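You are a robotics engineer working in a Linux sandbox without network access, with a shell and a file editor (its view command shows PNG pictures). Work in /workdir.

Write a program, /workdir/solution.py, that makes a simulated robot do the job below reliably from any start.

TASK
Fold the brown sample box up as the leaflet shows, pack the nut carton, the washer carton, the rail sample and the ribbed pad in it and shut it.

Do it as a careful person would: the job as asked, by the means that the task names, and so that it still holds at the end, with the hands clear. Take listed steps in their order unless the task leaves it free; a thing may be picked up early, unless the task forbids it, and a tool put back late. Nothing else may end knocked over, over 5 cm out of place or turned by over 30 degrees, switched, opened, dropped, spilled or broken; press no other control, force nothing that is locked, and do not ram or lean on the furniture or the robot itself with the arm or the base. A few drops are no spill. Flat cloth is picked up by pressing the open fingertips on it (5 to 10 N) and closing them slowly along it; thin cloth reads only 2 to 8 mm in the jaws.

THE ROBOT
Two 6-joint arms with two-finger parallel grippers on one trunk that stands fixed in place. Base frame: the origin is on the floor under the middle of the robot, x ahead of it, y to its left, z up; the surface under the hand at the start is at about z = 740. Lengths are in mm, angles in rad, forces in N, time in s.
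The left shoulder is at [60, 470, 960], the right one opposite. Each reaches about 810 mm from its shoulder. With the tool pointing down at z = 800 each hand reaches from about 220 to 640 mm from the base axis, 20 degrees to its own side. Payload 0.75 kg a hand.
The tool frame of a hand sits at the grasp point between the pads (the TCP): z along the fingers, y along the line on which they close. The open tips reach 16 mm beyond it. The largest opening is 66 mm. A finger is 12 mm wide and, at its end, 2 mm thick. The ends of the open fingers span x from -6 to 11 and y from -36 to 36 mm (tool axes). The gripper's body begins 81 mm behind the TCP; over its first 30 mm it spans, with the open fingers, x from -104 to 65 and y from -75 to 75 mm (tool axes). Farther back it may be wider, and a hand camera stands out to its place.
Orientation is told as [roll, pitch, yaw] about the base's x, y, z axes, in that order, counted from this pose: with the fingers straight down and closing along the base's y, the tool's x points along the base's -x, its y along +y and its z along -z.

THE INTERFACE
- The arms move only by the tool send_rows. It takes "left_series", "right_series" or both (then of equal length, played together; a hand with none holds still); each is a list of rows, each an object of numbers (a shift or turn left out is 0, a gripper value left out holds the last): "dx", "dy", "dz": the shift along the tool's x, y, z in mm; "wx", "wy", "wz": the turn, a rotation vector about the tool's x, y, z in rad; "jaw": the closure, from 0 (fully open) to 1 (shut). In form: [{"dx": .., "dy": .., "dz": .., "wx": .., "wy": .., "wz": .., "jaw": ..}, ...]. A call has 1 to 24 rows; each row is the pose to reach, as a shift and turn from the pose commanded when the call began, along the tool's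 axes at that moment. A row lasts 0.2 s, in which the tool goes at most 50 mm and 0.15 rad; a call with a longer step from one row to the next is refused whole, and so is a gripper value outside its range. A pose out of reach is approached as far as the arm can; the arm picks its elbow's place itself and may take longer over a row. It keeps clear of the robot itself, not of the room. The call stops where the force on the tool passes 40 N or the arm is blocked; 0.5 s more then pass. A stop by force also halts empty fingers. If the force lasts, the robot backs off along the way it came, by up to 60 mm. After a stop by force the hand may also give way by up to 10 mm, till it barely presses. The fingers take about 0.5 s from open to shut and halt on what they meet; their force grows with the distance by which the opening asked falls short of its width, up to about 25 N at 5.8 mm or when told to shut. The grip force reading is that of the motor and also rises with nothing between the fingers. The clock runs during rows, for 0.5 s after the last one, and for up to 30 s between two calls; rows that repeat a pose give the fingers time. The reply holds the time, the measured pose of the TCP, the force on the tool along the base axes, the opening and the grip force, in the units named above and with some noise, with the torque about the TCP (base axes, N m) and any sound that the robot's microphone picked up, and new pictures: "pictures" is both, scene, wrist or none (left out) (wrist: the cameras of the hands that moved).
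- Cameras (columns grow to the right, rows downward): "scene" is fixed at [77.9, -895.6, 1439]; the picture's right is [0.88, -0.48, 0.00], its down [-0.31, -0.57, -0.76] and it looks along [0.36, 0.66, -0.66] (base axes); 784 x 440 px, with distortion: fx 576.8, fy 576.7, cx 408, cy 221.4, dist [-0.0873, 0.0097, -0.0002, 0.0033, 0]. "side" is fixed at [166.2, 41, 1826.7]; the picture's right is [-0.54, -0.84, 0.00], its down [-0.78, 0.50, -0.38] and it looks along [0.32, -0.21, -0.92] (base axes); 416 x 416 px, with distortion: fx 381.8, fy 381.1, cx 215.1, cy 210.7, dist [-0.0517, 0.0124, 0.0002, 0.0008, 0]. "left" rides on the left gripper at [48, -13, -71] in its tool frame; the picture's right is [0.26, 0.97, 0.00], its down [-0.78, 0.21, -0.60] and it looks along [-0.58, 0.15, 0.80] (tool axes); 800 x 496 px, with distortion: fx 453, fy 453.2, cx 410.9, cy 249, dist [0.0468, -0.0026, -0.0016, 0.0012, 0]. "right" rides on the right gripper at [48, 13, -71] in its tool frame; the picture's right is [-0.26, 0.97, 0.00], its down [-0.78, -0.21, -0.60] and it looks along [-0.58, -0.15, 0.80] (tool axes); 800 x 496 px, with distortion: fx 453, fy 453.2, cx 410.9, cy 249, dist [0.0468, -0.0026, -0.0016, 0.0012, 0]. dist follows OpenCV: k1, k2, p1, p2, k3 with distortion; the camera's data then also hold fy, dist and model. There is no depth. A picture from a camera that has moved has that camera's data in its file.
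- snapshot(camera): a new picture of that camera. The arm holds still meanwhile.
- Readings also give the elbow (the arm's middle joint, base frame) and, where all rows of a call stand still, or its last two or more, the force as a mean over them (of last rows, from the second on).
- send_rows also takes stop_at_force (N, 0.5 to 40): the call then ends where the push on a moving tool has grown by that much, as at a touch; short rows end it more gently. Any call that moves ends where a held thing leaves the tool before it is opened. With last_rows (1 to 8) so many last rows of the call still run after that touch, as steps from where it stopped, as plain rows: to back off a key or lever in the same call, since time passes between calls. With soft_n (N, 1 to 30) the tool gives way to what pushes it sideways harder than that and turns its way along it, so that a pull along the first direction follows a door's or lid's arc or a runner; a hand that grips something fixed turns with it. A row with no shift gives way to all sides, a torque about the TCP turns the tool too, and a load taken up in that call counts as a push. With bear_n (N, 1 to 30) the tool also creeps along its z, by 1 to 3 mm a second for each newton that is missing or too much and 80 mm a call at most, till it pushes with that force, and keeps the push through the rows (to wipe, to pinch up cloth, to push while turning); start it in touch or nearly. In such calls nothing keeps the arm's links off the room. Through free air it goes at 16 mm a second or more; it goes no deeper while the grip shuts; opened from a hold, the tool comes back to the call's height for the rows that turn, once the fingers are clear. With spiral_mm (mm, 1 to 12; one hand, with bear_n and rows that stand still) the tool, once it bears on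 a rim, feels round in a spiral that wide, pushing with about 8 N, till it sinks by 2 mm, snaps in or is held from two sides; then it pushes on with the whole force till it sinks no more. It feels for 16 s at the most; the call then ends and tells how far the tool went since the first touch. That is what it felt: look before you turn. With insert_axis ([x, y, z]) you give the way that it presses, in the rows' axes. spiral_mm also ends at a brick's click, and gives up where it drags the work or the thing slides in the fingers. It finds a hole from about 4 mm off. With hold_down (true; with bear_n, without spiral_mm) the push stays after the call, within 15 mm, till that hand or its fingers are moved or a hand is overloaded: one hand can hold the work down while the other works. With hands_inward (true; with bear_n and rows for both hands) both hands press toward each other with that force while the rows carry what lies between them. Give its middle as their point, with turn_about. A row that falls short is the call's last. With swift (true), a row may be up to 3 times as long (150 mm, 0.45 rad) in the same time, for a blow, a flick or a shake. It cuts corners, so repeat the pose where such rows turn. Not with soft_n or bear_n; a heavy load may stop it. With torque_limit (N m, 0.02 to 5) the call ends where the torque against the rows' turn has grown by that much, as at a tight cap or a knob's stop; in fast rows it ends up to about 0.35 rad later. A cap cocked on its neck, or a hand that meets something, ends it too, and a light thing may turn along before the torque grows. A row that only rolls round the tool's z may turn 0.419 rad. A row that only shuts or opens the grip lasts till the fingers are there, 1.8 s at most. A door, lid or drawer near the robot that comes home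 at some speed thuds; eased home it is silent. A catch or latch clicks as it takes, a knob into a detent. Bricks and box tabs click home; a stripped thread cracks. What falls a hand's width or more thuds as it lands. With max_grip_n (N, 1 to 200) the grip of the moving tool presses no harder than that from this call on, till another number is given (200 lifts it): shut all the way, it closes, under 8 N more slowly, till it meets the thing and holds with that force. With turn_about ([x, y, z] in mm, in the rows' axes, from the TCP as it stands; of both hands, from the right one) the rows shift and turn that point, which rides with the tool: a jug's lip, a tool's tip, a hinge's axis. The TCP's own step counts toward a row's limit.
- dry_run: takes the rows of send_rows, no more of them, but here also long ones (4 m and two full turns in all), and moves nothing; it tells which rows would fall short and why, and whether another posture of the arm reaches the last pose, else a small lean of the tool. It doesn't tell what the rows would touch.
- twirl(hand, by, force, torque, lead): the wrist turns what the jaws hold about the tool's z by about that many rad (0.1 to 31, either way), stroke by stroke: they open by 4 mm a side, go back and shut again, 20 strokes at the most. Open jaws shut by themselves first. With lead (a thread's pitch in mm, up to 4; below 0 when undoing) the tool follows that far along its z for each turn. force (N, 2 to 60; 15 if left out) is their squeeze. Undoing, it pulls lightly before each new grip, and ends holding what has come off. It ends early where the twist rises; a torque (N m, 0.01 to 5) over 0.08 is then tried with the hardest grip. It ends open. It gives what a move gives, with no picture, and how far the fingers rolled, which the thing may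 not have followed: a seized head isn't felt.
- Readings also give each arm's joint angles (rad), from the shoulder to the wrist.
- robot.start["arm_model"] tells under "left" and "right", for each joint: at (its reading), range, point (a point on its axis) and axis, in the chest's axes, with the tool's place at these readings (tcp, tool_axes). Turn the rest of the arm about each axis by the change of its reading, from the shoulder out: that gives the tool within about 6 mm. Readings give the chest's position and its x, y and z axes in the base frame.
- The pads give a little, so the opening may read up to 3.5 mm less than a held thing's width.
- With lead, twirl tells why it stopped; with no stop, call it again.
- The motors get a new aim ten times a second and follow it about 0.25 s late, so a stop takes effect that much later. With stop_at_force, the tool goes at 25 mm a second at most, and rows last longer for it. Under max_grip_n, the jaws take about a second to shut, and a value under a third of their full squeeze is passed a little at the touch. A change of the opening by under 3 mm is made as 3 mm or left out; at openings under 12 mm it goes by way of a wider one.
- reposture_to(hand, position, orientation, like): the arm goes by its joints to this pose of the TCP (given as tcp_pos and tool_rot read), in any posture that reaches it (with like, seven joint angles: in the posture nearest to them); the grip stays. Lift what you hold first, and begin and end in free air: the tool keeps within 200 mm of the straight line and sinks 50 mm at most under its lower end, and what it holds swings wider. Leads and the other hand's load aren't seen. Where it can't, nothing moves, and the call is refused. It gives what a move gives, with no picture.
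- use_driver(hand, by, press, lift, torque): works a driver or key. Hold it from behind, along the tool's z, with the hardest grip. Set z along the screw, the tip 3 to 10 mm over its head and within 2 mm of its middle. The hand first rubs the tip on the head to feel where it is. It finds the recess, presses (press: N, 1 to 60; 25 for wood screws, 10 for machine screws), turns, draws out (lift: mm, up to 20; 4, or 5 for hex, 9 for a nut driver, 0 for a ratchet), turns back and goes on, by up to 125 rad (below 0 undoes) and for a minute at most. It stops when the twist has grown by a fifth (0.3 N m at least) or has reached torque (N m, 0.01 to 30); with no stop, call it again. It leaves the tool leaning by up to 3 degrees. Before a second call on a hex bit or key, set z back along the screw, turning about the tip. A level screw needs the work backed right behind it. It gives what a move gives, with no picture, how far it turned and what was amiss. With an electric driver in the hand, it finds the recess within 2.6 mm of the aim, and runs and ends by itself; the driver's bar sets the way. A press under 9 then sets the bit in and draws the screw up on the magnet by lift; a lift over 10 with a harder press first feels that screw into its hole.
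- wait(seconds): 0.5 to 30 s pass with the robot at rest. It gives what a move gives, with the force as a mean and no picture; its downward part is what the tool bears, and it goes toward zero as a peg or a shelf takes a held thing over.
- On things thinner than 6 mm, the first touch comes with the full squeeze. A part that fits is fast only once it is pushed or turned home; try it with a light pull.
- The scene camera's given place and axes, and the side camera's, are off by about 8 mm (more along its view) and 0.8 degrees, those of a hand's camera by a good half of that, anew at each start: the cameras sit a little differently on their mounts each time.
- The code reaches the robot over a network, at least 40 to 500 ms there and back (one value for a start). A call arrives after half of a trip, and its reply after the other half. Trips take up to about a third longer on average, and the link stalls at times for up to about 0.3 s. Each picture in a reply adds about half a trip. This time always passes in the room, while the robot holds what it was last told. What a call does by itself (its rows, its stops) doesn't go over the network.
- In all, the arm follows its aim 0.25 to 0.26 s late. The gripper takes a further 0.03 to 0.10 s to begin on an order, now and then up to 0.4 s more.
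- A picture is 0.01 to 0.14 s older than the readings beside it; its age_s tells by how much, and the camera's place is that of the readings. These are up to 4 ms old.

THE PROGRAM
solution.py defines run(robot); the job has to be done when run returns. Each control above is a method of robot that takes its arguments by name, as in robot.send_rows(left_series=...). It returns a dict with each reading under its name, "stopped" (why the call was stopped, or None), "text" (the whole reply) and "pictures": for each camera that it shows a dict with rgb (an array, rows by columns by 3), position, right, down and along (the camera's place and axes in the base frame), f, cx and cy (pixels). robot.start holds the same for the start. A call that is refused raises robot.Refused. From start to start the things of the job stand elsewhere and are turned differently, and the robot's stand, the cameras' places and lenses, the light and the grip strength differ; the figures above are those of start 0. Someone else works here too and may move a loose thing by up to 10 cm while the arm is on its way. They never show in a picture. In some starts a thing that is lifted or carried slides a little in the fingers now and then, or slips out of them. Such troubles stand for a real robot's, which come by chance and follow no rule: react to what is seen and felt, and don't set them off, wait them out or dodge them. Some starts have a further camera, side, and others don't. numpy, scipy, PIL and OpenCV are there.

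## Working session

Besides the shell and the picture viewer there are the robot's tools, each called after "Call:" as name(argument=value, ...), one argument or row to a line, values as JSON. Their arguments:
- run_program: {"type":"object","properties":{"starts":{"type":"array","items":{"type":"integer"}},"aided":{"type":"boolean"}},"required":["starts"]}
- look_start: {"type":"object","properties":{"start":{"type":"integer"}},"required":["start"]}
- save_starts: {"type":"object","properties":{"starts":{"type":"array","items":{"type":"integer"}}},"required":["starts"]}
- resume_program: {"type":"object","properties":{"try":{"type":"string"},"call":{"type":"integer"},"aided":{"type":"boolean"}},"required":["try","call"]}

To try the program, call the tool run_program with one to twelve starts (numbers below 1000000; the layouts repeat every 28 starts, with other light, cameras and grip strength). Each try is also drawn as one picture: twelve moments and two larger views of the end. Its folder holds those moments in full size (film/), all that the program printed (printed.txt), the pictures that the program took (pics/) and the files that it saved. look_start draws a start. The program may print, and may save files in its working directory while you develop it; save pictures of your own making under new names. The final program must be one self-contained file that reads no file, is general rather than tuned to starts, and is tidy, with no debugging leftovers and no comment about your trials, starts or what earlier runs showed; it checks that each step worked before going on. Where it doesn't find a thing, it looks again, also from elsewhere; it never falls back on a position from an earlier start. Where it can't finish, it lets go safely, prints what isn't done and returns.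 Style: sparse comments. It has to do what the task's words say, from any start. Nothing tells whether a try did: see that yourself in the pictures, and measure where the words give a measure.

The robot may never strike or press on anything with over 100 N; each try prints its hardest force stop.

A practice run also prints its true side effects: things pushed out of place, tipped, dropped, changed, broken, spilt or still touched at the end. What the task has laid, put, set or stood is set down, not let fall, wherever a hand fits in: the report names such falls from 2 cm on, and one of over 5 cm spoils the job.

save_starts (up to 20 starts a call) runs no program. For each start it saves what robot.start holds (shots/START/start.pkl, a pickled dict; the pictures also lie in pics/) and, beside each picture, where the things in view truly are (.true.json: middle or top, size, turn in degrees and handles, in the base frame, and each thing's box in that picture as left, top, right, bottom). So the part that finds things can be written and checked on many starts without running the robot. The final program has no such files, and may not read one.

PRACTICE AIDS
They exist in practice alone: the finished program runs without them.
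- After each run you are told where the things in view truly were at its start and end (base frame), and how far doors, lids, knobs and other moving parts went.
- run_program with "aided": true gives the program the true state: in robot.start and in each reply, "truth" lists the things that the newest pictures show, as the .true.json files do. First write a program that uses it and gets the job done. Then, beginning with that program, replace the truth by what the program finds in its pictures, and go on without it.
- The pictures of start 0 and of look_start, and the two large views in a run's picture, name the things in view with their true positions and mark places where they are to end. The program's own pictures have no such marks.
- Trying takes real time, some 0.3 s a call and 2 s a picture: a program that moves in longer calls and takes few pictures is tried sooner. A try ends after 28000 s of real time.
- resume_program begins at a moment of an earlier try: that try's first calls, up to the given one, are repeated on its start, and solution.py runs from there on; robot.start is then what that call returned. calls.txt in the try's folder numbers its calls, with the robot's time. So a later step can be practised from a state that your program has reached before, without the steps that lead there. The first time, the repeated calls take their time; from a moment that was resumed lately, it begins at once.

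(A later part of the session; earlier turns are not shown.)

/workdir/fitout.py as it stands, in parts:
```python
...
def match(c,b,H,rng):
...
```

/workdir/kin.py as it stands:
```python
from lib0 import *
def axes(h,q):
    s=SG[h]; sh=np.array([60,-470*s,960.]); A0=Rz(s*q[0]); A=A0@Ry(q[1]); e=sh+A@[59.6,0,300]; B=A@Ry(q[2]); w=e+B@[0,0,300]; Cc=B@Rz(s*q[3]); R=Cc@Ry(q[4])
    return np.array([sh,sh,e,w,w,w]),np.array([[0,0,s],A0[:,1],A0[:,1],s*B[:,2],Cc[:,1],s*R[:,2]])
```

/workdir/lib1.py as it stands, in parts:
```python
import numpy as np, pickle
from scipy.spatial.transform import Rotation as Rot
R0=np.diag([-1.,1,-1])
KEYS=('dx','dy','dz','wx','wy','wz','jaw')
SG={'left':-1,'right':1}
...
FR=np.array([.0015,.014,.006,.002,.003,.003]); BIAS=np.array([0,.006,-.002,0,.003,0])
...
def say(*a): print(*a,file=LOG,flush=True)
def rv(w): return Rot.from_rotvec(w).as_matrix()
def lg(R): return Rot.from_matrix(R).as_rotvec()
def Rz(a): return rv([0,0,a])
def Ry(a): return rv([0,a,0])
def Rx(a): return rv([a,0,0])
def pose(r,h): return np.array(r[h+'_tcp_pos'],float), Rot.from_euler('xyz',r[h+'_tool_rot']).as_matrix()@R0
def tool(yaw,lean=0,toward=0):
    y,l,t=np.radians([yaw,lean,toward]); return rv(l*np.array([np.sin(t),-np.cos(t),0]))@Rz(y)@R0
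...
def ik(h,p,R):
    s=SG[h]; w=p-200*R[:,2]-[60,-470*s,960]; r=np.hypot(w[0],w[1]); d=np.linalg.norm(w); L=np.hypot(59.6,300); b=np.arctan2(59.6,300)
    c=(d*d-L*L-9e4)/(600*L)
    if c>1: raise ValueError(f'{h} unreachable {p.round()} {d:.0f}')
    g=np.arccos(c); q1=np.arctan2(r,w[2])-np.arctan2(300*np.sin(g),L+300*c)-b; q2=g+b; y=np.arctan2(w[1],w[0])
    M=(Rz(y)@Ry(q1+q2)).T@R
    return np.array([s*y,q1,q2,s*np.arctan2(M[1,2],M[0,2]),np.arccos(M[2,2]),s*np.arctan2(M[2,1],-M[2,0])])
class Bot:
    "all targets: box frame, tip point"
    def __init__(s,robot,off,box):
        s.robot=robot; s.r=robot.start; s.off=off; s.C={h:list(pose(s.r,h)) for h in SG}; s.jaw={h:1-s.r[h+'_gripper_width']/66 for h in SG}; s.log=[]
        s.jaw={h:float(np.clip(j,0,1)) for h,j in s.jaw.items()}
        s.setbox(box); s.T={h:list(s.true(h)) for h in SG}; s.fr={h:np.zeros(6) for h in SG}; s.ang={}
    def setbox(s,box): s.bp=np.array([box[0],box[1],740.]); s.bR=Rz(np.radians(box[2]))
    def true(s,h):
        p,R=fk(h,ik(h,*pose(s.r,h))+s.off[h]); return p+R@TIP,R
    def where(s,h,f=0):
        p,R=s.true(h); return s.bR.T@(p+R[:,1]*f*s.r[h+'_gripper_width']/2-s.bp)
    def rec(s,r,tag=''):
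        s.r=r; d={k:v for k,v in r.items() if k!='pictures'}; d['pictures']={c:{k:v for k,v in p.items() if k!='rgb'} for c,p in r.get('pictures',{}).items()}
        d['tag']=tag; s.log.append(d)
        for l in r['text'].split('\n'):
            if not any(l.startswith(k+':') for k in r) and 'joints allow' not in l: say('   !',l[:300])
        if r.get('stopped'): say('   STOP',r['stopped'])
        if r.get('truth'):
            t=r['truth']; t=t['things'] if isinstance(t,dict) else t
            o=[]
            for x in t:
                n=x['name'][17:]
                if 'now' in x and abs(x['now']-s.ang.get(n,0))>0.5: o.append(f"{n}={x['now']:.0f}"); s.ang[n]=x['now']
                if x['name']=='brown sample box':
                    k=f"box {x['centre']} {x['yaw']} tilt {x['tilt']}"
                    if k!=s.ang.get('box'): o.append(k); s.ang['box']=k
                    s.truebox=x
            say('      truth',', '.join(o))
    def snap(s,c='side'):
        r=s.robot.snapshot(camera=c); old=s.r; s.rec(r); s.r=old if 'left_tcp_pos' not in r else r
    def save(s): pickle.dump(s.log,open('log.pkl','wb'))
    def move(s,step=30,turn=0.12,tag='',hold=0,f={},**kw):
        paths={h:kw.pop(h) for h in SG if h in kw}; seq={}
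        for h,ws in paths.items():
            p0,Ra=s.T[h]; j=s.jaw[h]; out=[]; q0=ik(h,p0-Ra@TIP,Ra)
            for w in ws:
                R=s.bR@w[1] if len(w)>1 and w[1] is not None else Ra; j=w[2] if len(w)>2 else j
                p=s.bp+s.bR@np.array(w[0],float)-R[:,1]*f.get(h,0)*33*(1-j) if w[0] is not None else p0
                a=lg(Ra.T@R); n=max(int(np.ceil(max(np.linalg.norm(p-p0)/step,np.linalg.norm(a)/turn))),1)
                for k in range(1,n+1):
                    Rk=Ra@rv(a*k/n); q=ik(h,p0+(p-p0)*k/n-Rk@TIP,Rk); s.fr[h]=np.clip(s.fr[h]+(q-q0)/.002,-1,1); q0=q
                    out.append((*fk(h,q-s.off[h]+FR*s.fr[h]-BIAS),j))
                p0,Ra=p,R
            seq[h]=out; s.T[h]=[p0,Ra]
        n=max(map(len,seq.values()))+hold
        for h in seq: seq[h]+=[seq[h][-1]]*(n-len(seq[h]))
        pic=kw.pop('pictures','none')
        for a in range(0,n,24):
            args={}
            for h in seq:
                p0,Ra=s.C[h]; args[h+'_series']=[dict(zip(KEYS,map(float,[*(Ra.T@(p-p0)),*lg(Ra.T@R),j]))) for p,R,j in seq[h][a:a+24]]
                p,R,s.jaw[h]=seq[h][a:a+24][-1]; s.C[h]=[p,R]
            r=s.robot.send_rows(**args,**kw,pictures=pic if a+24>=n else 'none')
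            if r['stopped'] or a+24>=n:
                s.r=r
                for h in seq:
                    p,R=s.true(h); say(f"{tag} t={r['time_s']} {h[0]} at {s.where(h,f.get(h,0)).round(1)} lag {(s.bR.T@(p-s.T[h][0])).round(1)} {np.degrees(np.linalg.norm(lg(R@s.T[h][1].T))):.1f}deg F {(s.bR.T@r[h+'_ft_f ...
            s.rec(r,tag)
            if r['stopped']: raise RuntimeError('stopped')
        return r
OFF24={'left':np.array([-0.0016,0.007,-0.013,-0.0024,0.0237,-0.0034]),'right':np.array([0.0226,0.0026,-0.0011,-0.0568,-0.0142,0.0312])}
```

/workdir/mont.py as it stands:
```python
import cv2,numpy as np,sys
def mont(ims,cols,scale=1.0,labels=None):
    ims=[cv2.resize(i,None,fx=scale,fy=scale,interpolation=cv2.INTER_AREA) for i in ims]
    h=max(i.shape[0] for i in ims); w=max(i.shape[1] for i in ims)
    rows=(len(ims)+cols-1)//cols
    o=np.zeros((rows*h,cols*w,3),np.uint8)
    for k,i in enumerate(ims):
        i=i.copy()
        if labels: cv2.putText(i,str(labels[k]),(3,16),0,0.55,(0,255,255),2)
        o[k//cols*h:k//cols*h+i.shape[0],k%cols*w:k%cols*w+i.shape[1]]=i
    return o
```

View /workdir/v/m.png

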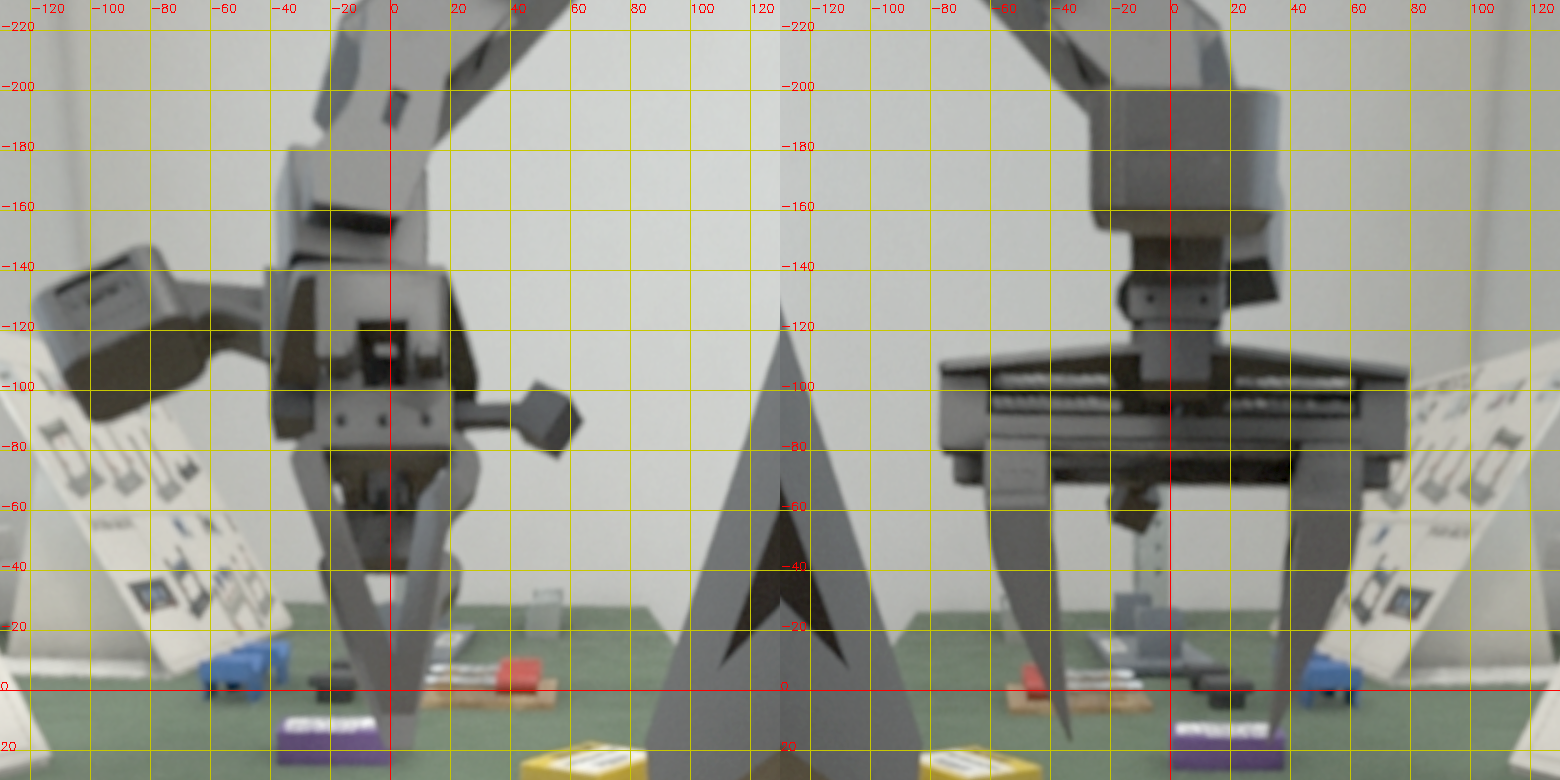

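```bash
cd /workdir; python3 - <<'E'
s=open('lib1.py').read()
s=s.replace("""if not any(l.startswith(k+':') for k in r) and 'joints allow' not in l: say""","""if not re.match(r'(time_s|left_|right_|chest |taken|\\w+ joints allow)',l): say""").replace("import numpy as np, pickle","import numpy as np, pickle, re")
s=s.replace("d['tag']=tag;","d['tag']=tag; d['C']={h:list(s.C[h]) for h in SG};")
s=s.replace("if r['stopped']: raise","if r['stopped'] or 'out of reach' in r['text']: raise")
open('lib1.py','w').write(s)
E
cat > exp.py <<'E'
def run(robot):
    b=Bot(robot,OFF24,(402,-45,-8.0))
    try:
        b.move(left=[((-60,250,160),tool(-50,0,0),1.)],right=[((-60,-250,160),tool(8,0,0),1.)])
        p0,Ra=b.C['right']
        for name,R in (('y90',tool(90)),('y0',tool(0))):
          for z in (760,800,830,860,880):
            o=[]
            lo,hi=100,330
            for k in range(7):
                x=(lo+hi)/2
                r=robot.dry_run(right_series=[dict(zip(KEYS,map(float,[*(Ra.T@(np.array(p)-p0)),*lg(Ra.T@R),1]))) for p in ([330,-200,z],[x,-200,z])])
                if 'fall short' in r['text']: lo=x
                else: hi=x
            say(name,z,round(hi))
        for P,R in (((100,-230),tool(50,10,50)),((20,-220),tool(80,30,110)),((-70,-220),tool(80,20,10))):
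            b.move(right=[((*P,30),R)]); b.move(right=[((*P,4),)],step=10)
            for z in (-2,-8,-14,-20,-26): b.move(right=[((*P,z),)],hold=3,tag='K')
            b.move(right=[((*P,30),R)])
        RL=tool(-70,15,-60); RR=tool(90,25,90)@Rx(0.15); V=-40; say(RR.round(2))
        F={'right':-1}
        b.move(left=[((-60,60,60),RL,1.)],right=[((157,-130,60),RR,0.)],f=F,tag='over')
        b.move(left=[((-60,60,10),)],right=[((157,V,8),)],f=F,step=15,tag='near')
        for z in (0,-6): b.move(left=[((-60,60,z),)],right=[((157,V,max(z-2,-3)),)],f=F,tag='down')
        for u in (148,144,140): b.move(right=[((u,V,-3),)],f=F,step=4,tag='push',pictures='wrist' if u==140 else 'none')
        for a in (10,20,30): b.move(right=[((96.3+44*np.cos(np.radians(a)),V,44*np.sin(np.radians(a))-3),)],f=F,step=4,tag=f'arc{a}',pictures='both')
        b.move(right=[((120,V,22),)],f=F,step=5,tag='fwd',pictures='scene')
        b.move(right=[((145,V,20),)],f=F,step=10,tag='back',pictures='scene')
        for u,z in ((100,25),(80,28),(65,20)):
            b.move(right=[((u,V,z),)],f=F,step=10,tag='fwd',pictures='both')
            b.move(right=[((135,V,20),)],f=F,step=10,tag='back',pictures='scene')
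        b.robot.wait(seconds=10); b.snap('scene')
    finally: b.save()
E
cat lib1.py exp.py > solution.py; cat > fake.py <<'E'
import pickle,sys,numpy as np,runpy,os
from lib0 import *
class Fake:
    def __init__(s,st):
        s.start=pickle.load(open(f'/workdir/shots/{st}/start.pkl','rb')); s.C={h:pose(s.start,h) for h in SG}; s.r=dict(s.start); s.r['pictures']={}; s.r['text']=''
    def send_rows(s,**k):
        r=dict(s.r)
        for h in SG:
            if h+'_series' in k:
                w=k[h+'_series'][-1]; p,R=s.C[h]; s.C[h]=p,R=p+R@[w['dx'],w['dy'],w['dz']],R@rv([w['wx'],w['wy'],w['wz']])
                r[h+'_tcp_pos']=p; r[h+'_tool_rot']=Rot.from_matrix(R@R0).as_euler('xyz'); r[h+'_gripper_width']=66*(1-w['jaw'])
        s.r=r; return r
    def __getattr__(s,n): return lambda **k:s.r
runpy.run_path('solution.py')['run'](Fake(int(sys.argv[1])))
E
python3 fake.py 24 && grep -A3 '^\[\[' out.txt
```

```text
[[-0.   -0.99  0.15]
 [-0.91  0.06  0.42]
 [-0.42 -0.14 -0.9 ]]
over t=0.0 l at [-59.8  58.3  57.3] lag [ 0.2 -1.7 -2.7] 0.2deg F [1. 1. 0.] w 0.0
```

```bash
cd /workdir; sed -i 's/@Rx(0.15)/@Rx(-0.15)/' exp.py; cat lib1.py exp.py > solution.py; python3 fake.py 24 && grep -A3 '^\[\[' out.txt
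```

```text
[[-0.   -0.99 -0.15]
 [-0.91 -0.06  0.42]
 [-0.42  0.14 -0.9 ]]
over t=0.0 l at [-59.8  58.3  57.3] lag [ 0.2 -1.7 -2.7] 0.2deg F [1. 1. 0.] w 0.0
```

Call:
run_program(
  starts=[24],
  aided=true,
)

```text
start 24: the program crashed; ended at 29 s after 77 calls; force stops 1, the hardest at 49 N; side effects: none; picture: runs/007_start24/film.png
truly, at the start (base frame, mm): brown sample box middle [402.0, -45.0, 741.0], turned -8.0 degrees; nut carton middle [432.0, 356.0, 749.0], turned 172.0 degrees; brown sample box inside top [402.0, -43.0, 743.0], turned -8.0 degrees; washer carton middle [293.0, 285.0, 749.0], turned -59.0 degrees; rail sample middle [441.0, -330.0, 750.0], turned -111.0 degrees; ribbed pad middle [659.0, -319.0, 749.0], turned 154.0 degrees; brown sample box left front ear middle [268.0, -130.0, 741.0], turned to -0.0 degrees (shut 90.0, open 0.0); brown sample box front wall middle [388.0, -145.0, 741.0], turned to -0.0 degrees (shut 90.0, open 0.0); brown sample box wall top middle [384.0, -172.0, 741.0], turned to -0.0 degrees (shut 90.0, open 0.0); brown sample box inner wall middle [381.0, -198.0, 741.0], turned to 0.0 degrees (shut 90.0, open 0.0); brown sample box left side middle [282.0, -28.0, 741.0], turned to 0.0 degrees (shut 90.0, open 0.0); brown sample box left back ear middle [296.0, 71.0, 741.0], turned to 0.0 degrees (shut 90.0, open 0.0); brown sample box right front ear middle [507.0, -162.0, 741.0], turned to -0.0 degrees (shut 90.0, open 0.0); brown sample box left lid wing middle [319.0, 168.0, 741.0], turned to 0.0 degrees (shut 90.0, open 0.0); brown sample box right side middle [521.0, -61.0, 741.0], turned to 0.0 degrees (shut 90.0, open 0.0); brown sample box back wall middle [415.0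, 55.0, 741.0], turned to -0.0 degrees (shut 90.0, open 0.0)
truly, at the end (base frame, mm): brown sample box middle [402.0, -45.0, 741.0], turned -8.0 degrees; nut carton middle [432.0, 356.0, 749.0], turned 172.0 degrees; brown sample box inside top [402.0, -43.0, 743.0], turned -8.0 degrees; washer carton middle [293.0, 285.0, 749.0], turned -59.0 degrees; rail sample middle [441.0, -331.0, 750.0], turned -112.0 degrees; ribbed pad middle [659.0, -319.0, 749.0], turned 154.0 degrees; brown sample box inner wall middle [381.0, -198.0, 741.0], turned to 0.0 degrees (shut 90.0, open 0.0); brown sample box right front ear middle [507.0, -162.0, 741.0], turned to -0.0 degrees (shut 90.0, open 0.0); brown sample box wall top middle [384.0, -172.0, 741.0], turned to -0.0 degrees (shut 90.0, open 0.0); brown sample box front wall middle [388.0, -145.0, 741.0], turned to -0.0 degrees (shut 90.0, open 0.0); brown sample box lid flap middle [440.0, 240.0, 741.0], turned to 0.0 degrees (shut 90.0, open 0.0); brown sample box left lid wing middle [319.0, 168.0, 741.0], turned to 0.0 degrees (shut 90.0, open 0.0); brown sample box lid middle [428.0, 150.0, 741.0], turned to 0.0 degrees (shut 90.0, open 0.0); brown sample box right side middle [521.0, -61.0, 741.0], turned to 0.0 degrees (shut 90.0, open 0.0); brown sample box back wall middle [415.0, 55.0, 741.0], turned to -0.0 degrees (shut 90.0, open 0.0); brown sample box left back ear middle [296.0, 71.0, 741.0], turned to 0.0 degrees (shut 90.0, open 0.0)
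truly, parts that move: brown sample box left front ear turns from 90 (shut) to 0 (open) degrees: -0 at the start, -0 to -0 on the way, -0 at the end; brown sample box front wall turns from 90 (shut) to 0 (open) degrees: -0 at the start, -0 to -0 on the way, -0 at the end; brown sample box wall top turns from 90 (shut) to 0 (open) degrees: -0 at the start, -0 to -0 on the way, -0 at the end; brown sample box inner wall turns from 90 (shut) to 0 (open) degrees: 0 at the start, 0 to 0 on the way, 0 at the end; brown sample box left side turns from 90 (shut) to 0 (open) degrees: 0 at the start, 0 to 0 on the way, 0 at the end; brown sample box left back ear turns from 90 (shut) to 0 (open) degrees: 0 at the start, 0 to 0 on the way, 0 at the end; brown sample box right front ear turns from 90 (shut) to 0 (open) degrees: -0 at the start, -0 to -0 on the way, -0 at the end; brown sample box left lid wing turns from 90 (shut) to 0 (open) degrees: 0 at the start, 0 to 0 on the way, 0 at the end
Traceback (most recent call last):
  File "solution.py", line 107, in run
    for z in (-2,-8,-14,-20,-26): b.move(right=[((*P,z),)],hold=3,tag='K')
                                  ~~~~~~^^^^^^^^^^^^^^^^^^^^^^^^^^^^^^^^^^
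  File "solution.py", line 87, in move
    if r['stopped'] or 'out of reach' in r['text']: raise RuntimeError('stopped')
                                                    ^^^^^^^^^^^^^^^^^^^^^^^^^^^^^
RuntimeError: stopped
```

```bash
cd /workdir; d=$(ls -d runs/* | tail -1); grep -v -E "truth $|^ t=" $d/out.txt; ls $d/pics | grep png | tr '\n' ' '
```

```text
      truth box [402.0, -45.0, 741.0] -8.0 tilt 0
y90 760 199
y90 800 193
y90 830 181
y90 860 102
y90 880 102
y0 760 229
y0 800 190
y0 830 186
y0 860 102
y0 880 102
K t=24.8 r at [  99.2 -223.9    2.5] lag [-0.8  6.1  4.5] 0.6deg F [-4. -1. 10.] w 0.0
K t=26.4 r at [  99.8 -223.5    0.5] lag [-0.2  6.5  8.5] 0.8deg F [-10.  -5.  19.] w 0.0
K t=27.9 r at [ 100.1 -223.5    0.3] lag [ 0.1  6.5 14.3] 0.8deg F [-17. -10.  35.] w 0.0
K t=29.0 r at [  97.9 -220.2    0.5] lag [-2.1  9.8 20.5] 0.8deg F [-12.  -7.  26.] w 1.2
   ! stops so far: 1, the hardest at 49 N
   ! stopped in row 2 (right hand): the force on the tool passed its limit at 49 N (the readings are from after the stop); the commanded pose is now the measured one
   STOP stopped in row 2 (right hand): the force on the tool passed its limit at 49 N (the readings are from after the stop); the commanded pose is now the measured one
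000_left.png 000_right.png 000_scene.png 000_side.png 
```

```bash
cd /workdir; cat > kfit.py <<'E'
from kin import *
import sys
np.set_printoptions(precision=2,suppress=True,linewidth=200)
L=pickle.load(open(sys.argv[1]+'/log.pkl','rb')); h=sys.argv[2]
for l in L:
    if l['tag']!=sys.argv[3]: continue
    q=ik(h,*pose(l,h)); qc=ik(h,*l['C'][h]); o,a=axes(h,q); p,R=pose(l,h); F=np.array(l.get(h+'_mean force',l[h+'_ft_force']))
    t=p+16*R[:,2]
    print('dq',(q-qc)*1e3,'tau',np.array([np.cross(a[j],(t-o[j])/1e3)@F for j in range(6)]),F,l[h+'_torque'])
E
python3 kfit.py runs/007_start24 right K
```

```text
dq [ 10.64 -15.96  -7.9   10.26  11.87  -0.84] tau [ 0.6  -3.57 -0.53  0.21  0.61 -0.  ] [-4.32 -0.51  9.94] [-0.25, 0.29, 0.08]
dq [ 10.17 -24.97  -6.5   10.65  20.06  -1.28] tau [ 0.57 -6.3   0.24  0.19  1.73  0.  ] [-10.5   -3.41  19.27] [-0.12, -0.01, 0.03]
dq [  9.9  -38.87  -3.11   8.1   34.02   1.46] tau [  0.21 -11.18  -0.15   0.15   2.67  -0.  ] [-16.32  -6.93  33.29] [-0.4, 0.69, 0.07]
dq [ 22.55 -55.17   1.33  -9.58  45.43  23.75] tau [ 0.5  -8.79 -0.11  0.2   2.11 -0.  ] [-13.1  -4.9  26.2] [-0.18, 0.56, -0.08]
```

```bash
cd /workdir; python3 - <<'E'
s=open('exp.py').read()
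a=s.index("        p0,Ra=b.C"); e=s.index("        RL=tool")
s=s[:a]+"""        for P,R in (((-60,-215),tool(80,25,10)),((-100,-205),tool(60,25,130)),((190,-120),tool(50,25,50))):
            b.move(right=[((*P,50),R)]); b.move(right=[((*P,4),)],step=10)
            for du,dv,z in ((0,0,-3),(0,0,-7),(0,0,-11),(4,0,-11),(8,0,-11),(-4,0,-11),(-8,0,-11),(0,0,-11),(0,5,-11),(0,-5,-11)): b.move(right=[((P[0]+du,P[1]+dv,z),)],hold=3,tag='K')
            b.move(right=[((*P,60),R)])
"""+s[e:]
open('exp.py','w').write(s)
E
cat lib1.py exp.py > solution.py; python3 fake.py 24
cat > last.sh <<'E'
d=$(ls -d runs/* | tail -1); echo $d; grep -v -E "truth $|^ t=|^K " $d/out.txt; ls $d/pics | grep png | sed 's/.png//' | tr '\n' ' '
E
```

```text
(no output)
```

Call:
run_program(
  starts=[24],
  aided=true,
)

```text
start 24: the program crashed; ended at 10 s after 5 calls; force stops 1, the hardest at 48 N; side effects: none; picture: runs/008_start24/film.png
truly, at the start (base frame, mm): brown sample box middle [402.0, -45.0, 741.0], turned -8.0 degrees; nut carton middle [432.0, 356.0, 749.0], turned 172.0 degrees; brown sample box inside top [402.0, -43.0, 743.0], turned -8.0 degrees; washer carton middle [293.0, 285.0, 749.0], turned -59.0 degrees; rail sample middle [441.0, -330.0, 750.0], turned -111.0 degrees; ribbed pad middle [659.0, -319.0, 749.0], turned 154.0 degrees; brown sample box left front ear middle [268.0, -130.0, 741.0], turned to -0.0 degrees (shut 90.0, open 0.0); brown sample box front wall middle [388.0, -145.0, 741.0], turned to -0.0 degrees (shut 90.0, open 0.0); brown sample box wall top middle [384.0, -172.0, 741.0], turned to -0.0 degrees (shut 90.0, open 0.0); brown sample box inner wall middle [381.0, -198.0, 741.0], turned to 0.0 degrees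 (shut 90.0, open 0.0); brown sample box left side middle [282.0, -28.0, 741.0], turned to 0.0 degrees (shut 90.0, open 0.0); brown sample box left back ear middle [296.0, 71.0, 741.0], turned to 0.0 degrees (shut 90.0, open 0.0); brown sample box right front ear middle [507.0, -162.0, 741.0], turned to -0.0 degrees (shut 90.0, open 0.0); brown sample box left lid wing middle [319.0, 168.0, 741.0], turned to 0.0 degrees (shut 90.0, open 0.0); brown sample box right side middle [521.0, -61.0, 741.0], turned to 0.0 degrees (shut 90.0, open 0.0); brown sample box back wall middle [415.0, 55.0, 741.0], turned to -0.0 degrees (shut 90.0, open 0.0)
truly, at the end (base frame, mm): brown sample box middle [402.0, -45.0, 741.0], turned -8.0 degrees; nut carton middle [432.0, 356.0, 749.0], turned 172.0 degrees; brown sample box inside top [402.0, -43.0, 743.0], turned -8.0 degrees; washer carton middle [293.0, 285.0, 749.0], turned -59.0 degrees; rail sample middle [441.0, -330.0, 750.0], turned -111.0 degrees; ribbed pad middle [659.0, -319.0, 749.0], turned 154.0 degrees; brown sample box inner wall middle [381.0, -198.0, 741.0], turned to 0.0 degrees (shut 90.0, open 0.0); brown sample box wall top middle [384.0, -172.0, 741.0], turned to -0.0 degrees (shut 90.0, open 0.0); brown sample box left front ear middle [268.0, -130.0, 741.0], turned to -0.0 degrees (shut 90.0, open 0.0); brown sample box front wall middle [388.0, -145.0, 741.0], turned to -0.0 degrees (shut 90.0, open 0.0); brown sample box lid flap middle [440.0, 240.0, 741.0], turned to 0.0 degrees (shut 90.0, open 0.0); brown sample box left lid wing middle [319.0, 168.0, 741.0], turned to 0.0 degrees (shut 90.0, open 0.0); brown sample box lid middle [428.0, 150.0, 741.0], turned to 0.0 degrees (shut 90.0, open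 0.0); brown sample box right front ear middle [507.0, -162.0, 741.0], turned to -0.0 degrees (shut 90.0, open 0.0); brown sample box left side middle [282.0, -28.0, 741.0], turned to 0.0 degrees (shut 90.0, open 0.0); brown sample box back wall middle [415.0, 55.0, 741.0], turned to -0.0 degrees (shut 90.0, open 0.0)
truly, parts that move: brown sample box left front ear turns from 90 (shut) to 0 (open) degrees: -0 at the start, -0 to -0 on the way, -0 at the end; brown sample box front wall turns from 90 (shut) to 0 (open) degrees: -0 at the start, -0 to -0 on the way, -0 at the end; brown sample box wall top turns from 90 (shut) to 0 (open) degrees: -0 at the start, -0 to -0 on the way, -0 at the end; brown sample box inner wall turns from 90 (shut) to 0 (open) degrees: 0 at the start, 0 to 0 on the way, 0 at the end; brown sample box left side turns from 90 (shut) to 0 (open) degrees: 0 at the start, 0 to 0 on the way, 0 at the end; brown sample box left back ear turns from 90 (shut) to 0 (open) degrees: 0 at the start, 0 to 0 on the way, 0 at the end; brown sample box right front ear turns from 90 (shut) to 0 (open) degrees: -0 at the start, -0 to -0 on the way, -0 at the end; brown sample box left lid wing turns from 90 (shut) to 0 (open) degrees: 0 at the start, 0 to 0 on the way, 0 at the end
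Traceback (most recent call last):
  File "solution.py", line 96, in run
    for du,dv,z in ((0,0,-3),(0,0,-7),(0,0,-11),(4,0,-11),(8,0,-11),(-4,0,-11),(-8,0,-11),(0,0,-11),(0,5,-11),(0,-5,-11)): b.move(right=[((P[0]+du,P[1]+dv,z),)],hold=3,tag='K')
                                                                                                                           ~~~~~~^^^^^^^^^^^^^^^^^^^^^^^^^^^^^^^^^^^^^^^^^^^^^^^
  File "solution.py", line 87, in move
    if r['stopped'] or 'out of reach' in r['text']: raise RuntimeError('stopped')
                                                    ^^^^^^^^^^^^^^^^^^^^^^^^^^^^^
RuntimeError: stopped
```

```bash
cd /workdir; sh last.sh
```

```text
runs/008_start24
      truth box [402.0, -45.0, 741.0] -8.0 tilt 0
   ! stops so far: 1, the hardest at 48 N
   ! stopped in row 2 (right hand): the force on the tool passed its limit at 48 N (the readings are from after the stop); the commanded pose is now the measured one
   STOP stopped in row 2 (right hand): the force on the tool passed its limit at 48 N (the readings are from after the stop); the commanded pose is now the measured one
000_left 000_right 000_scene 000_side 
```

```bash
cd /workdir; grep -E "t=" runs/008_start24/out.txt; python3 kfit.py runs/008_start24 right K
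```

```text
 t=2.5 l at [-61.8 248.8 159.8] lag [-1.8 -1.2 -0.2] 0.4deg F [ 0. -1.  3.] w 0.0
 t=2.5 r at [ -60.8 -249.5  162.9] lag [-0.8  0.5  2.9] 0.7deg F [7. 7. 1.] w 0.0
 t=5.6 r at [ -60.2 -214.2   51.5] lag [-0.2  0.8  1.5] 0.7deg F [1. 1. 4.] w 0.0
 t=7.4 r at [ -61.9 -215.3    4.4] lag [-1.9 -0.3  0.4] 0.4deg F [-4. -4.  5.] w 0.0
K t=8.9 r at [ -60.4 -213.6    1.5] lag [-0.4  1.4  4.5] 0.8deg F [-13. -13.  28.] w 0.0
K t=10.1 r at [ -59.  -212.6    3.6] lag [ 1.   2.4 10.6] 1.2deg F [-1. -0.  2.] w 0.0
dq [  5.54 -22.66   5.38  24.11  14.15 -10.24] tau [ 0.22 -4.72  4.04  0.6   1.84  0.  ] [-14.15 -10.94  26.08] [-0.11, 0.5, -0.18]
dq [  6.9  -42.83   8.89  38.39  21.18 -30.32] tau [ 0.15 -0.63 -0.16 -0.02  0.04  0.  ] [-0.7  0.   2.2] [-0.22, -0.18, -0.02]
```

```bash
cd /workdir; python3 - <<'E'
s=open('lib1.py').read()
s=s.replace("class Bot:",'''KP=np.array([60,330,380,22,70,8.])
def jac(h,q,pt):
    s=SG[h]; sh=np.array([60,-470*s,960.]); A0=Rz(s*q[0]); A=A0@Ry(q[1]); e=sh+A@[59.6,0,300]; B=A@Ry(q[2]); w=e+B@[0,0,300]; Cc=B@Rz(s*q[3]); R=Cc@Ry(q[4])
    o=np.array([sh,sh,e,w,w,w]); a=np.array([[0,0,s],A0[:,1],A0[:,1],s*B[:,2],Cc[:,1],s*R[:,2]])
    return np.cross(a,pt-o)/1e3
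def drop(R,f): return 4.3*abs(R[2,0])+(max(-2*f*R[2,1],0) if f else 2*abs(R[2,1]))
class Bot:''')
s=s.replace("s.ang={}","s.ang={}; s.F={h:np.zeros(3) for h in SG}")
s=s.replace("-R[:,1]*f.get(h,0)*33*(1-j) if w[0] is not None else p0","-R[:,1]*f.get(h,0)*33*(1-j)+[0,0,drop(R,f.get(h,0))] if w[0] is not None else p0\n                F0=s.F[h]; F1=s.F[h]=s.bR@np.array(w[3],float) if len(w)>3 else F0")
s=s.replace("j=w[2] if len(w)>2 else j","j=w[2] if len(w)>2 and w[2] is not None else j")
s=s.replace("np.linalg.norm(a)/turn)","np.linalg.norm(a)/turn,np.linalg.norm(F1-F0)/3)")
s=s.replace("q-s.off[h]+FR*s.fr[h]-BIAS","q-s.off[h]+FR*s.fr[h]-BIAS+jac(h,q,p0+(p-p0)*k/n+Rk[:,1]*f.get(h,0)*33*(1-j))@(F0+(F1-F0)*k/n)/KP")
s=s.replace("*f*s.r[h+'_gripper_width']/2-s.bp)","*f*s.r[h+'_gripper_width']/2-s.bp-[0,0,drop(R,f)])")
open('lib1.py','w').write(s)
E
cat > exp.py <<'E'
def run(robot):
    b=Bot(robot,OFF24,(402,-45,-8.0))
    try:
        b.move(left=[((-60,250,160),tool(-50,0,0),1.)],right=[((-60,-250,160),tool(8,0,0),1.)])
        RL=tool(-70,15,-60); RR=tool(90,25,90)@Rx(-0.15); V=-40
        F={'right':-1}; N=None
        b.move(left=[((-40,50,60),RL,1.)],right=[((149,-130,60),RR,0.)],f=F,tag='over')
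        b.move(left=[((-40,50,10),)],right=[((149,V,10),)],f=F,step=15,tag='near')
        b.move(left=[((-40,50,3),)],right=[((149,V,0),)],f=F,step=3,tag='down',pictures='wrist')
        for p in (5,10): b.move(left=[(N,N,N,(0,0,-p))],right=[(N,N,N,(0,0,-2))],f=F,tag='press')
        for u in (145,): b.move(right=[((u,V,0),N,N,(-4,0,-2))],f=F,step=2,tag='push',pictures='wrist')
        for a in (5,10,20,30): b.move(right=[((96.3+48*np.cos(np.radians(a)),V,48*np.sin(np.radians(a))),N,N,(-4,0,0))],f=F,step=3,tag=f'arc{a}',pictures='both')
        b.move(right=[((120,V,22),N,N,(0,0,0))],f=F,step=5,tag='fwd',pictures='scene')
        b.move(right=[((145,V,20),)],f=F,step=10,tag='back',pictures='scene')
        for u,z in ((100,25),(80,28),(65,20)):
            b.move(right=[((u,V,z),)],f=F,step=10,tag='fwd',pictures='both')
            b.move(right=[((135,V,20),)],f=F,step=10,tag='back',pictures='scene')
        b.robot.wait(seconds=10); b.snap('scene')
    finally: b.save()
E
cat lib1.py exp.py > solution.py; python3 fake.py 24
```

```text
(no output)
```

Call:
run_program(
  starts=[24],
  aided=true,
)

```text
start 24: the program ran to its end; ended at 47 s after 21 calls; force stops 0; side effects: sb box is still touched; picture: runs/009_start24/film.png
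truly, at the start (base frame, mm): brown sample box middle [402.0, -45.0, 741.0], turned -8.0 degrees; nut carton middle [432.0, 356.0, 749.0], turned 172.0 degrees; brown sample box inside top [402.0, -43.0, 743.0], turned -8.0 degrees; washer carton middle [293.0, 285.0, 749.0], turned -59.0 degrees; rail sample middle [441.0, -330.0, 750.0], turned -111.0 degrees; ribbed pad middle [659.0, -319.0, 749.0], turned 154.0 degrees; brown sample box left front ear middle [268.0, -130.0, 741.0], turned to -0.0 degrees (shut 90.0, open 0.0); brown sample box front wall middle [388.0, -145.0, 741.0], turned to -0.0 degrees (shut 90.0, open 0.0); brown sample box wall top middle [384.0, -172.0, 741.0], turned to -0.0 degrees (shut 90.0, open 0.0); brown sample box inner wall middle [381.0, -198.0, 741.0], turned to 0.0 degrees (shut 90.0, open 0.0); brown sample box left side middle [282.0, -28.0, 741.0], turned to 0.0 degrees (shut 90.0, open 0.0); brown sample box left back ear middle [296.0, 71.0, 741.0], turned to 0.0 degrees (shut 90.0, open 0.0); brown sample box right front ear middle [507.0, -162.0, 741.0], turned to -0.0 degrees (shut 90.0, open 0.0); brown sample box left lid wing middle [319.0, 168.0, 741.0], turned to 0.0 degrees (shut 90.0, open 0.0); brown sample box right side middle [521.0, -61.0, 741.0], turned to 0.0 degrees (shut 90.0, open 0.0); brown sample box back wall middle [415.0, 55.0, 741.0], turned to -0.0 degrees (shut 90.0, open 0.0)
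truly, at the end (base frame, mm): brown sample box middle [398.0, -47.0, 741.0], turned -10.0 degrees; nut carton middle [432.0, 356.0, 749.0], turned 172.0 degrees; brown sample box inside top [398.0, -45.0, 743.0], turned -10.0 degrees; washer carton middle [293.0, 285.0, 749.0], turned -59.0 degrees; rail sample middle [441.0, -330.0, 750.0], turned -111.0 degrees; ribbed pad middle [659.0, -319.0, 749.0], turned 154.0 degrees; brown sample box right side middle [517.0, -66.0, 742.0], turned to 0.0 degrees (shut 90.0, open 0.0); brown sample box back wall middle [415.0, 53.0, 741.0], turned to 0.1 degrees (shut 90.0, open 0.0); brown sample box right front ear middle [500.0, -167.0, 742.0], turned to -0.0 degrees (shut 90.0, open 0.0); brown sample box left back ear middle [296.0, 72.0, 742.0], turned to 0.1 degrees (shut 90.0, open 0.0); brown sample box left side middle [279.0, -27.0, 742.0], turned to 0.1 degrees (shut 90.0, open 0.0); brown sample box front wall middle [381.0, -146.0, 742.0], turned to 0.1 degrees (shut 90.0, open 0.0); brown sample box wall top middle [377.0, -173.0, 742.0], turned to -0.0 degrees (shut 90.0, open 0.0); brown sample box right back ear middle [533.0, 32.0, 742.0], turned to 0.1 degrees (shut 90.0, open 0.0); brown sample box lid middle [430.0, 147.0, 742.0], turned to -0.1 degrees (shut 90.0, open 0.0); brown sample box inner wall middle [372.0, -199.0, 742.0], turned to -0.0 degrees (shut 90.0, open 0.0)
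truly, parts that move: brown sample box left front ear turns from 90 (shut) to 0 (open) degrees: -0 at the start, -0 to -0 on the way, -0 at the end; brown sample box front wall turns from 90 (shut) to 0 (open) degrees: -0 at the start, -0 to 0.1 on the way, 0.1 at the end; brown sample box wall top turns from 90 (shut) to 0 (open) degrees: -0 at the start, -0 to -0 on the way, -0 at the end; brown sample box inner wall turns from 90 (shut) to 0 (open) degrees: 0 at the start, 0 to 0 on the way, -0 at the end; brown sample box left side turns from 90 (shut) to 0 (open) degrees: 0 at the start, 0 to 0.1 on the way, 0.1 at the end; brown sample box left back ear turns from 90 (shut) to 0 (open) degrees: 0 at the start, 0 to 0.1 on the way, 0.1 at the end; brown sample box right front ear turns from 90 (shut) to 0 (open) degrees: -0 at the start, -0 to -0 on the way, -0 at the end; brown sample box left lid wing turns from 90 (shut) to 0 (open) degrees: 0 at the start, 0 to 0 on the way, 0 at the end
```

```bash
cd /workdir; sh last.sh
```

```text
runs/009_start24
      truth box [402.0, -45.0, 741.0] -8.0 tilt 0
over t=5.8 l at [-41.2  49.1  60. ] lag [-1.2 -0.9 -0. ] 0.2deg F [-7.  8.  3.] w 0.0
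over t=5.8 r at [ 146.9 -130.2   58.3] lag [-2.1 -0.1 -1.6] 0.3deg F [-10.  -5.   2.] w 66.0
near t=8.0 l at [-41.1  49.9   9.4] lag [-1.1 -0.1 -0.6] 0.3deg F [-1.  0.  4.] w 0.0
near t=8.0 r at [147.5 -38.3   8.5] lag [-1.5  1.7 -1.3] 0.3deg F [-12.  -9.   3.] w 66.0
down t=9.6 l at [-40.9  49.9   3. ] lag [-0.9 -0.1  0. ] 0.3deg F [1. 0. 4.] w 0.0
down t=9.6 r at [147.7 -36.4   0.7] lag [-1.2  3.4  0.8] 0.5deg F [-4. -4.  5.] w 65.8
press t=11.0 l at [-41.2  49.9   2.2] lag [-1.2 -0.1 -0.9] 0.5deg F [ 2. -2.  7.] w 0.0
press t=11.0 r at [148.5 -36.2   0.6] lag [-0.3  3.8  0.6] 0.3deg F [-11.  -8.   7.] w 65.6
press t=12.1 l at [-41.3  49.9   1.9] lag [-1.3 -0.1 -1.1] 0.5deg F [-2.  3. 11.] w 0.0
press t=12.1 r at [148.6 -36.1   0.7] lag [-0.2  3.8  0.6] 0.3deg F [-8. -6.  7.] w 65.6
push t=13.3 r at [143.1 -37.8   0.7] lag [-1.9  1.9  0.9] 0.6deg F [15.  8. -3.] w 66.0
      truth box [400.0, -45.0, 741.0] -8.0 tilt 0
arc5 t=14.6 r at [141.2 -38.5   1.1] lag [-2.8  1.6 -2.5] 0.9deg F [15.  9. -6.] w 66.0
      truth box [399.0, -46.0, 741.0] -9.0 tilt 0
arc10 t=16.0 r at [127.3 -28.8   3.9] lag [-16.1  10.6  -3.7] 1.8deg F [11.  9. -7.] w 66.0
      truth box [398.0, -46.0, 741.0] -10.0 tilt 0
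arc20 t=17.6 r at [124.  -28.4  10.4] lag [-17.2  10.9  -5.2] 2.0deg F [12. 10. -7.] w 66.0
arc30 t=19.2 r at [120.2 -28.1  18.9] lag [-17.5  11.2  -4.2] 1.9deg F [13. 11. -7.] w 66.0
fwd t=21.0 r at [116.2 -37.6  18.3] lag [-3.7  2.3 -3.2] 0.9deg F [12. 10. -6.] w 66.0
back t=22.5 r at [143.2 -39.5  17.6] lag [-1.8  0.6 -2.2] 0.4deg F [-12.  -8.   2.] w 66.0
fwd t=24.4 r at [ 99.2 -39.5  23. ] lag [-0.8  0.5 -1.9] 0.4deg F [12.  9. -5.] w 66.0
      truth box [398.0, -47.0, 741.0] -10.0 tilt 0
back t=26.2 r at [133.5 -39.6  18. ] lag [-1.4  0.4 -1.8] 0.3deg F [-11.  -8.   3.] w 66.0
fwd t=28.3 r at [ 78.3 -39.5  25.8] lag [-1.7  0.3 -2. ] 0.4deg F [11.  8. -7.] w 66.0
back t=30.5 r at [133.9 -39.6  18.4] lag [-1.1  0.5 -1.5] 0.2deg F [-11.  -9.   2.] w 66.0
fwd t=33.0 r at [ 64.2 -38.9  18.4] lag [-0.8  1.  -1.5] 0.2deg F [ 9.  9. -6.] w 66.0
back t=35.6 r at [134.1 -40.   18.4] lag [-0.9  0.1 -1.5] 0.3deg F [-10.  -8.   3.] w 66.0
000_left 000_right 000_scene 000_side 005_left 005_right 009_right 010_right 010_scene 011_right 011_scene 012_right 012_scene 013_right 013_scene 014_scene 015_scene 016_right 016_scene 017_scene 018_right 018_scene 019_scene 020_right 020_scene 021_scene 024_scene 
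```

```bash
cd /workdir; cat > show.py <<'E'
import sys,glob
from mont import *
d=sorted(glob.glob('runs/*'))[-1] if sys.argv[1]=='-' else glob.glob(f'runs/{sys.argv[1]}*')[0]
cols=int(sys.argv[2]); sc=float(sys.argv[3]); ims=[]
for x in sys.argv[4:]:
    im=cv2.imread(glob.glob(f'{d}/pics/{x}*.png')[0])
    if 'sc' not in x and 'si' not in x: im=im[::-1,::-1]
    ims.append((255*(im/255)**.8).astype(np.uint8))
cv2.imwrite('v/m.png',mont(ims,cols,sc,sys.argv[4:]))
E
python3 show.py - 2 0.8 005_r 009_r 010_r 011_r
```

```text
(no output)
```

View /workdir/v/m.png

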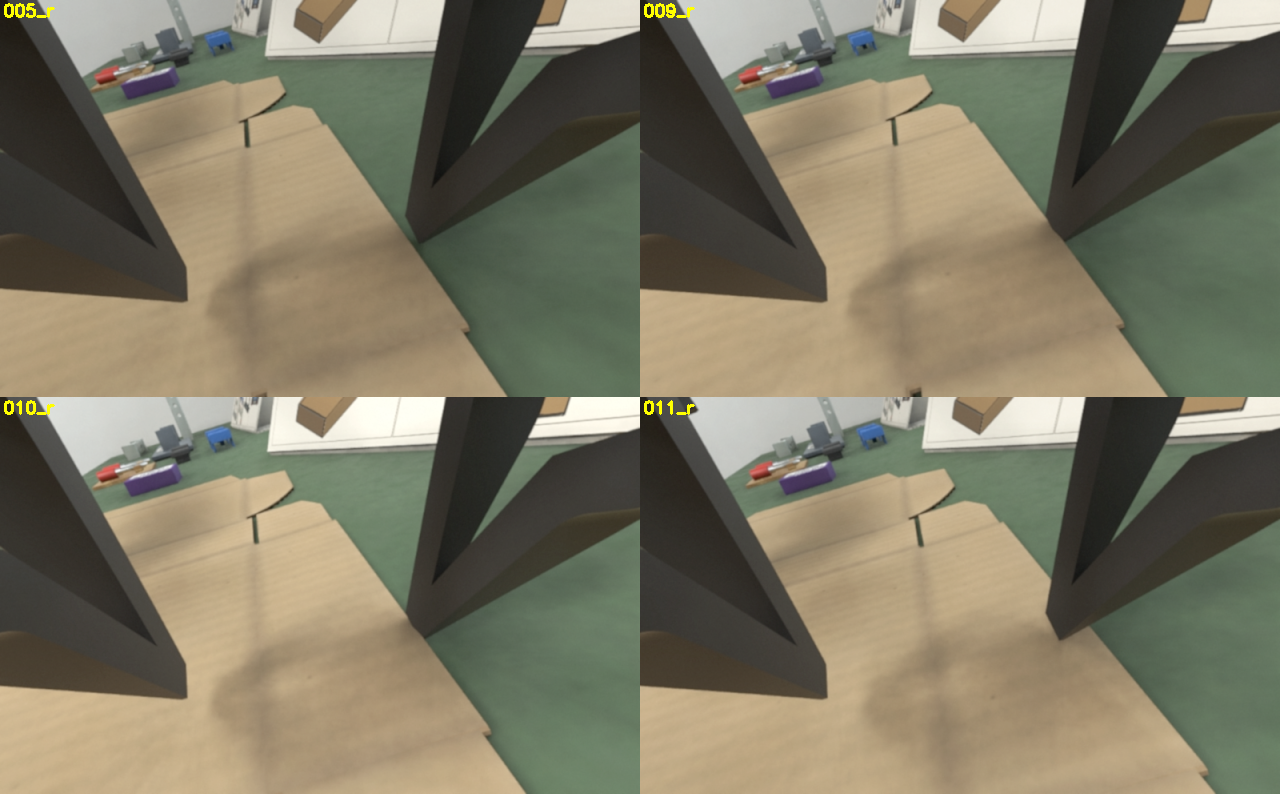

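```bash
cd /workdir; cat > exp.py <<'E'
def run(robot):
    b=Bot(robot,OFF24,(402,-45,-8.0))
    try:
        b.move(left=[((-60,250,160),tool(-50,0,0),1.)],right=[((-60,-220,160),tool(0,0,0),0.)])
        RL=tool(-70,25,-70); F={'right':-1}; N=None
        b.move(left=[((0,60,60),RL,1.),((0,60,10),)],tag='over')
        b.move(left=[((0,60,3),),(N,N,N,(0,0,-14))],step=3,tag='press')
        for lean in (10,30,50):
            RR=tool(0,lean,90)
            b.move(right=[((-10,-181,30),RR,0.,(0,0,0)),((-10,-181,8),)],f=F,step=15,tag=f'near{lean}')
            b.move(right=[((-10,-180,0),)],f=F,step=3,tag='down')
            b.move(right=[((-10,-176,0),N,N,(0,4,-1))],f=F,step=2,tag='push',pictures='wrist')
            for z in (2,4,7,11): b.move(right=[((-10,-176,z),N,N,(0,4,0))],f=F,step=1,tag=f'up{z}',pictures='wrist')
            b.move(right=[((-10,-185,11),N,N,(0,0,0))],f=F,step=5,tag='back',pictures='wrist')
    finally: b.save()
E
cat lib1.py exp.py > solution.py; python3 fake.py 24
```

```text
(no output)
```

Call:
run_program(
  starts=[24],
  aided=true,
)

```text
start 24: the program ran to its end; ended at 44 s after 27 calls; force stops 0; side effects: sb box is still touched; picture: runs/010_start24/film.png
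truly, at the start (base frame, mm): brown sample box middle [402.0, -45.0, 741.0], turned -8.0 degrees; nut carton middle [432.0, 356.0, 749.0], turned 172.0 degrees; brown sample box inside top [402.0, -43.0, 743.0], turned -8.0 degrees; washer carton middle [293.0, 285.0, 749.0], turned -59.0 degrees; rail sample middle [441.0, -330.0, 750.0], turned -111.0 degrees; ribbed pad middle [659.0, -319.0, 749.0], turned 154.0 degrees; brown sample box left front ear middle [268.0, -130.0, 741.0], turned to -0.0 degrees (shut 90.0, open 0.0); brown sample box front wall middle [388.0, -145.0, 741.0], turned to -0.0 degrees (shut 90.0, open 0.0); brown sample box wall top middle [384.0, -172.0, 741.0], turned to -0.0 degrees (shut 90.0, open 0.0); brown sample box inner wall middle [381.0, -198.0, 741.0], turned to 0.0 degrees (shut 90.0, open 0.0); brown sample box left side middle [282.0, -28.0, 741.0], turned to 0.0 degrees (shut 90.0, open 0.0); brown sample box left back ear middle [296.0, 71.0, 741.0], turned to 0.0 degrees (shut 90.0, open 0.0); brown sample box right front ear middle [507.0, -162.0, 741.0], turned to -0.0 degrees (shut 90.0, open 0.0); brown sample box left lid wing middle [319.0, 168.0, 741.0], turned to 0.0 degrees (shut 90.0, open 0.0); brown sample box right side middle [521.0, -61.0, 741.0], turned to 0.0 degrees (shut 90.0, open 0.0); brown sample box back wall middle [415.0, 55.0, 741.0], turned to -0.0 degrees (shut 90.0, open 0.0)
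truly, at the end (base frame, mm): brown sample box middle [405.0, -45.0, 741.0], turned -7.0 degrees; nut carton middle [432.0, 356.0, 749.0], turned 172.0 degrees; brown sample box inside top [405.0, -43.0, 743.0], turned -7.0 degrees; washer carton middle [293.0, 285.0, 749.0], turned -59.0 degrees; rail sample middle [441.0, -330.0, 750.0], turned -111.0 degrees; ribbed pad middle [659.0, -319.0, 749.0], turned 154.0 degrees; brown sample box back wall middle [418.0, 55.0, 742.0], turned to 0.2 degrees (shut 90.0, open 0.0); brown sample box inner wall middle [385.0, -199.0, 743.0], turned to 1.1 degrees (shut 90.0, open 0.0); brown sample box wall top middle [388.0, -172.0, 742.0], turned to 0.9 degrees (shut 90.0, open 0.0); brown sample box front wall middle [392.0, -145.0, 742.0], turned to 0.1 degrees (shut 90.0, open 0.0); brown sample box left back ear middle [298.0, 70.0, 742.0], turned to 0.6 degrees (shut 90.0, open 0.0); brown sample box right back ear middle [537.0, 39.0, 742.0], turned to 0.6 degrees (shut 90.0, open 0.0); brown sample box left side middle [285.0, -29.0, 742.0], turned to 0.1 degrees (shut 90.0, open 0.0); brown sample box lid middle [430.0, 150.0, 742.0], turned to -0.2 degrees (shut 90.0, open 0.0); brown sample box left front ear middle [272.0, -131.0, 742.0], turned to -0.0 degrees (shut 90.0, open 0.0); brown sample box right side middle [524.0, -61.0, 742.0], turned to 0.1 degrees (shut 90.0, open 0.0)
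truly, parts that move: brown sample box left front ear turns from 90 (shut) to 0 (open) degrees: -0 at the start, -0 to -0 on the way, -0 at the end; brown sample box front wall turns from 90 (shut) to 0 (open) degrees: -0 at the start, -0 to 7.9 on the way, 0.1 at the end; brown sample box wall top turns from 90 (shut) to 0 (open) degrees: -0 at the start, -0 to 4 on the way, 0.9 at the end; brown sample box inner wall turns from 90 (shut) to 0 (open) degrees: 0 at the start, 0 to 3.3 on the way, 1.1 at the end; brown sample box left side turns from 90 (shut) to 0 (open) degrees: 0 at the start, 0 to 0.1 on the way, 0.1 at the end; brown sample box left back ear turns from 90 (shut) to 0 (open) degrees: 0 at the start, 0 to 0.6 on the way, 0.6 at the end; brown sample box right front ear turns from 90 (shut) to 0 (open) degrees: -0 at the start, -0 to -0 on the way, -0 at the end; brown sample box left lid wing turns from 90 (shut) to 0 (open) degrees: 0 at the start, 0 to 0 on the way, 0 at the end
```

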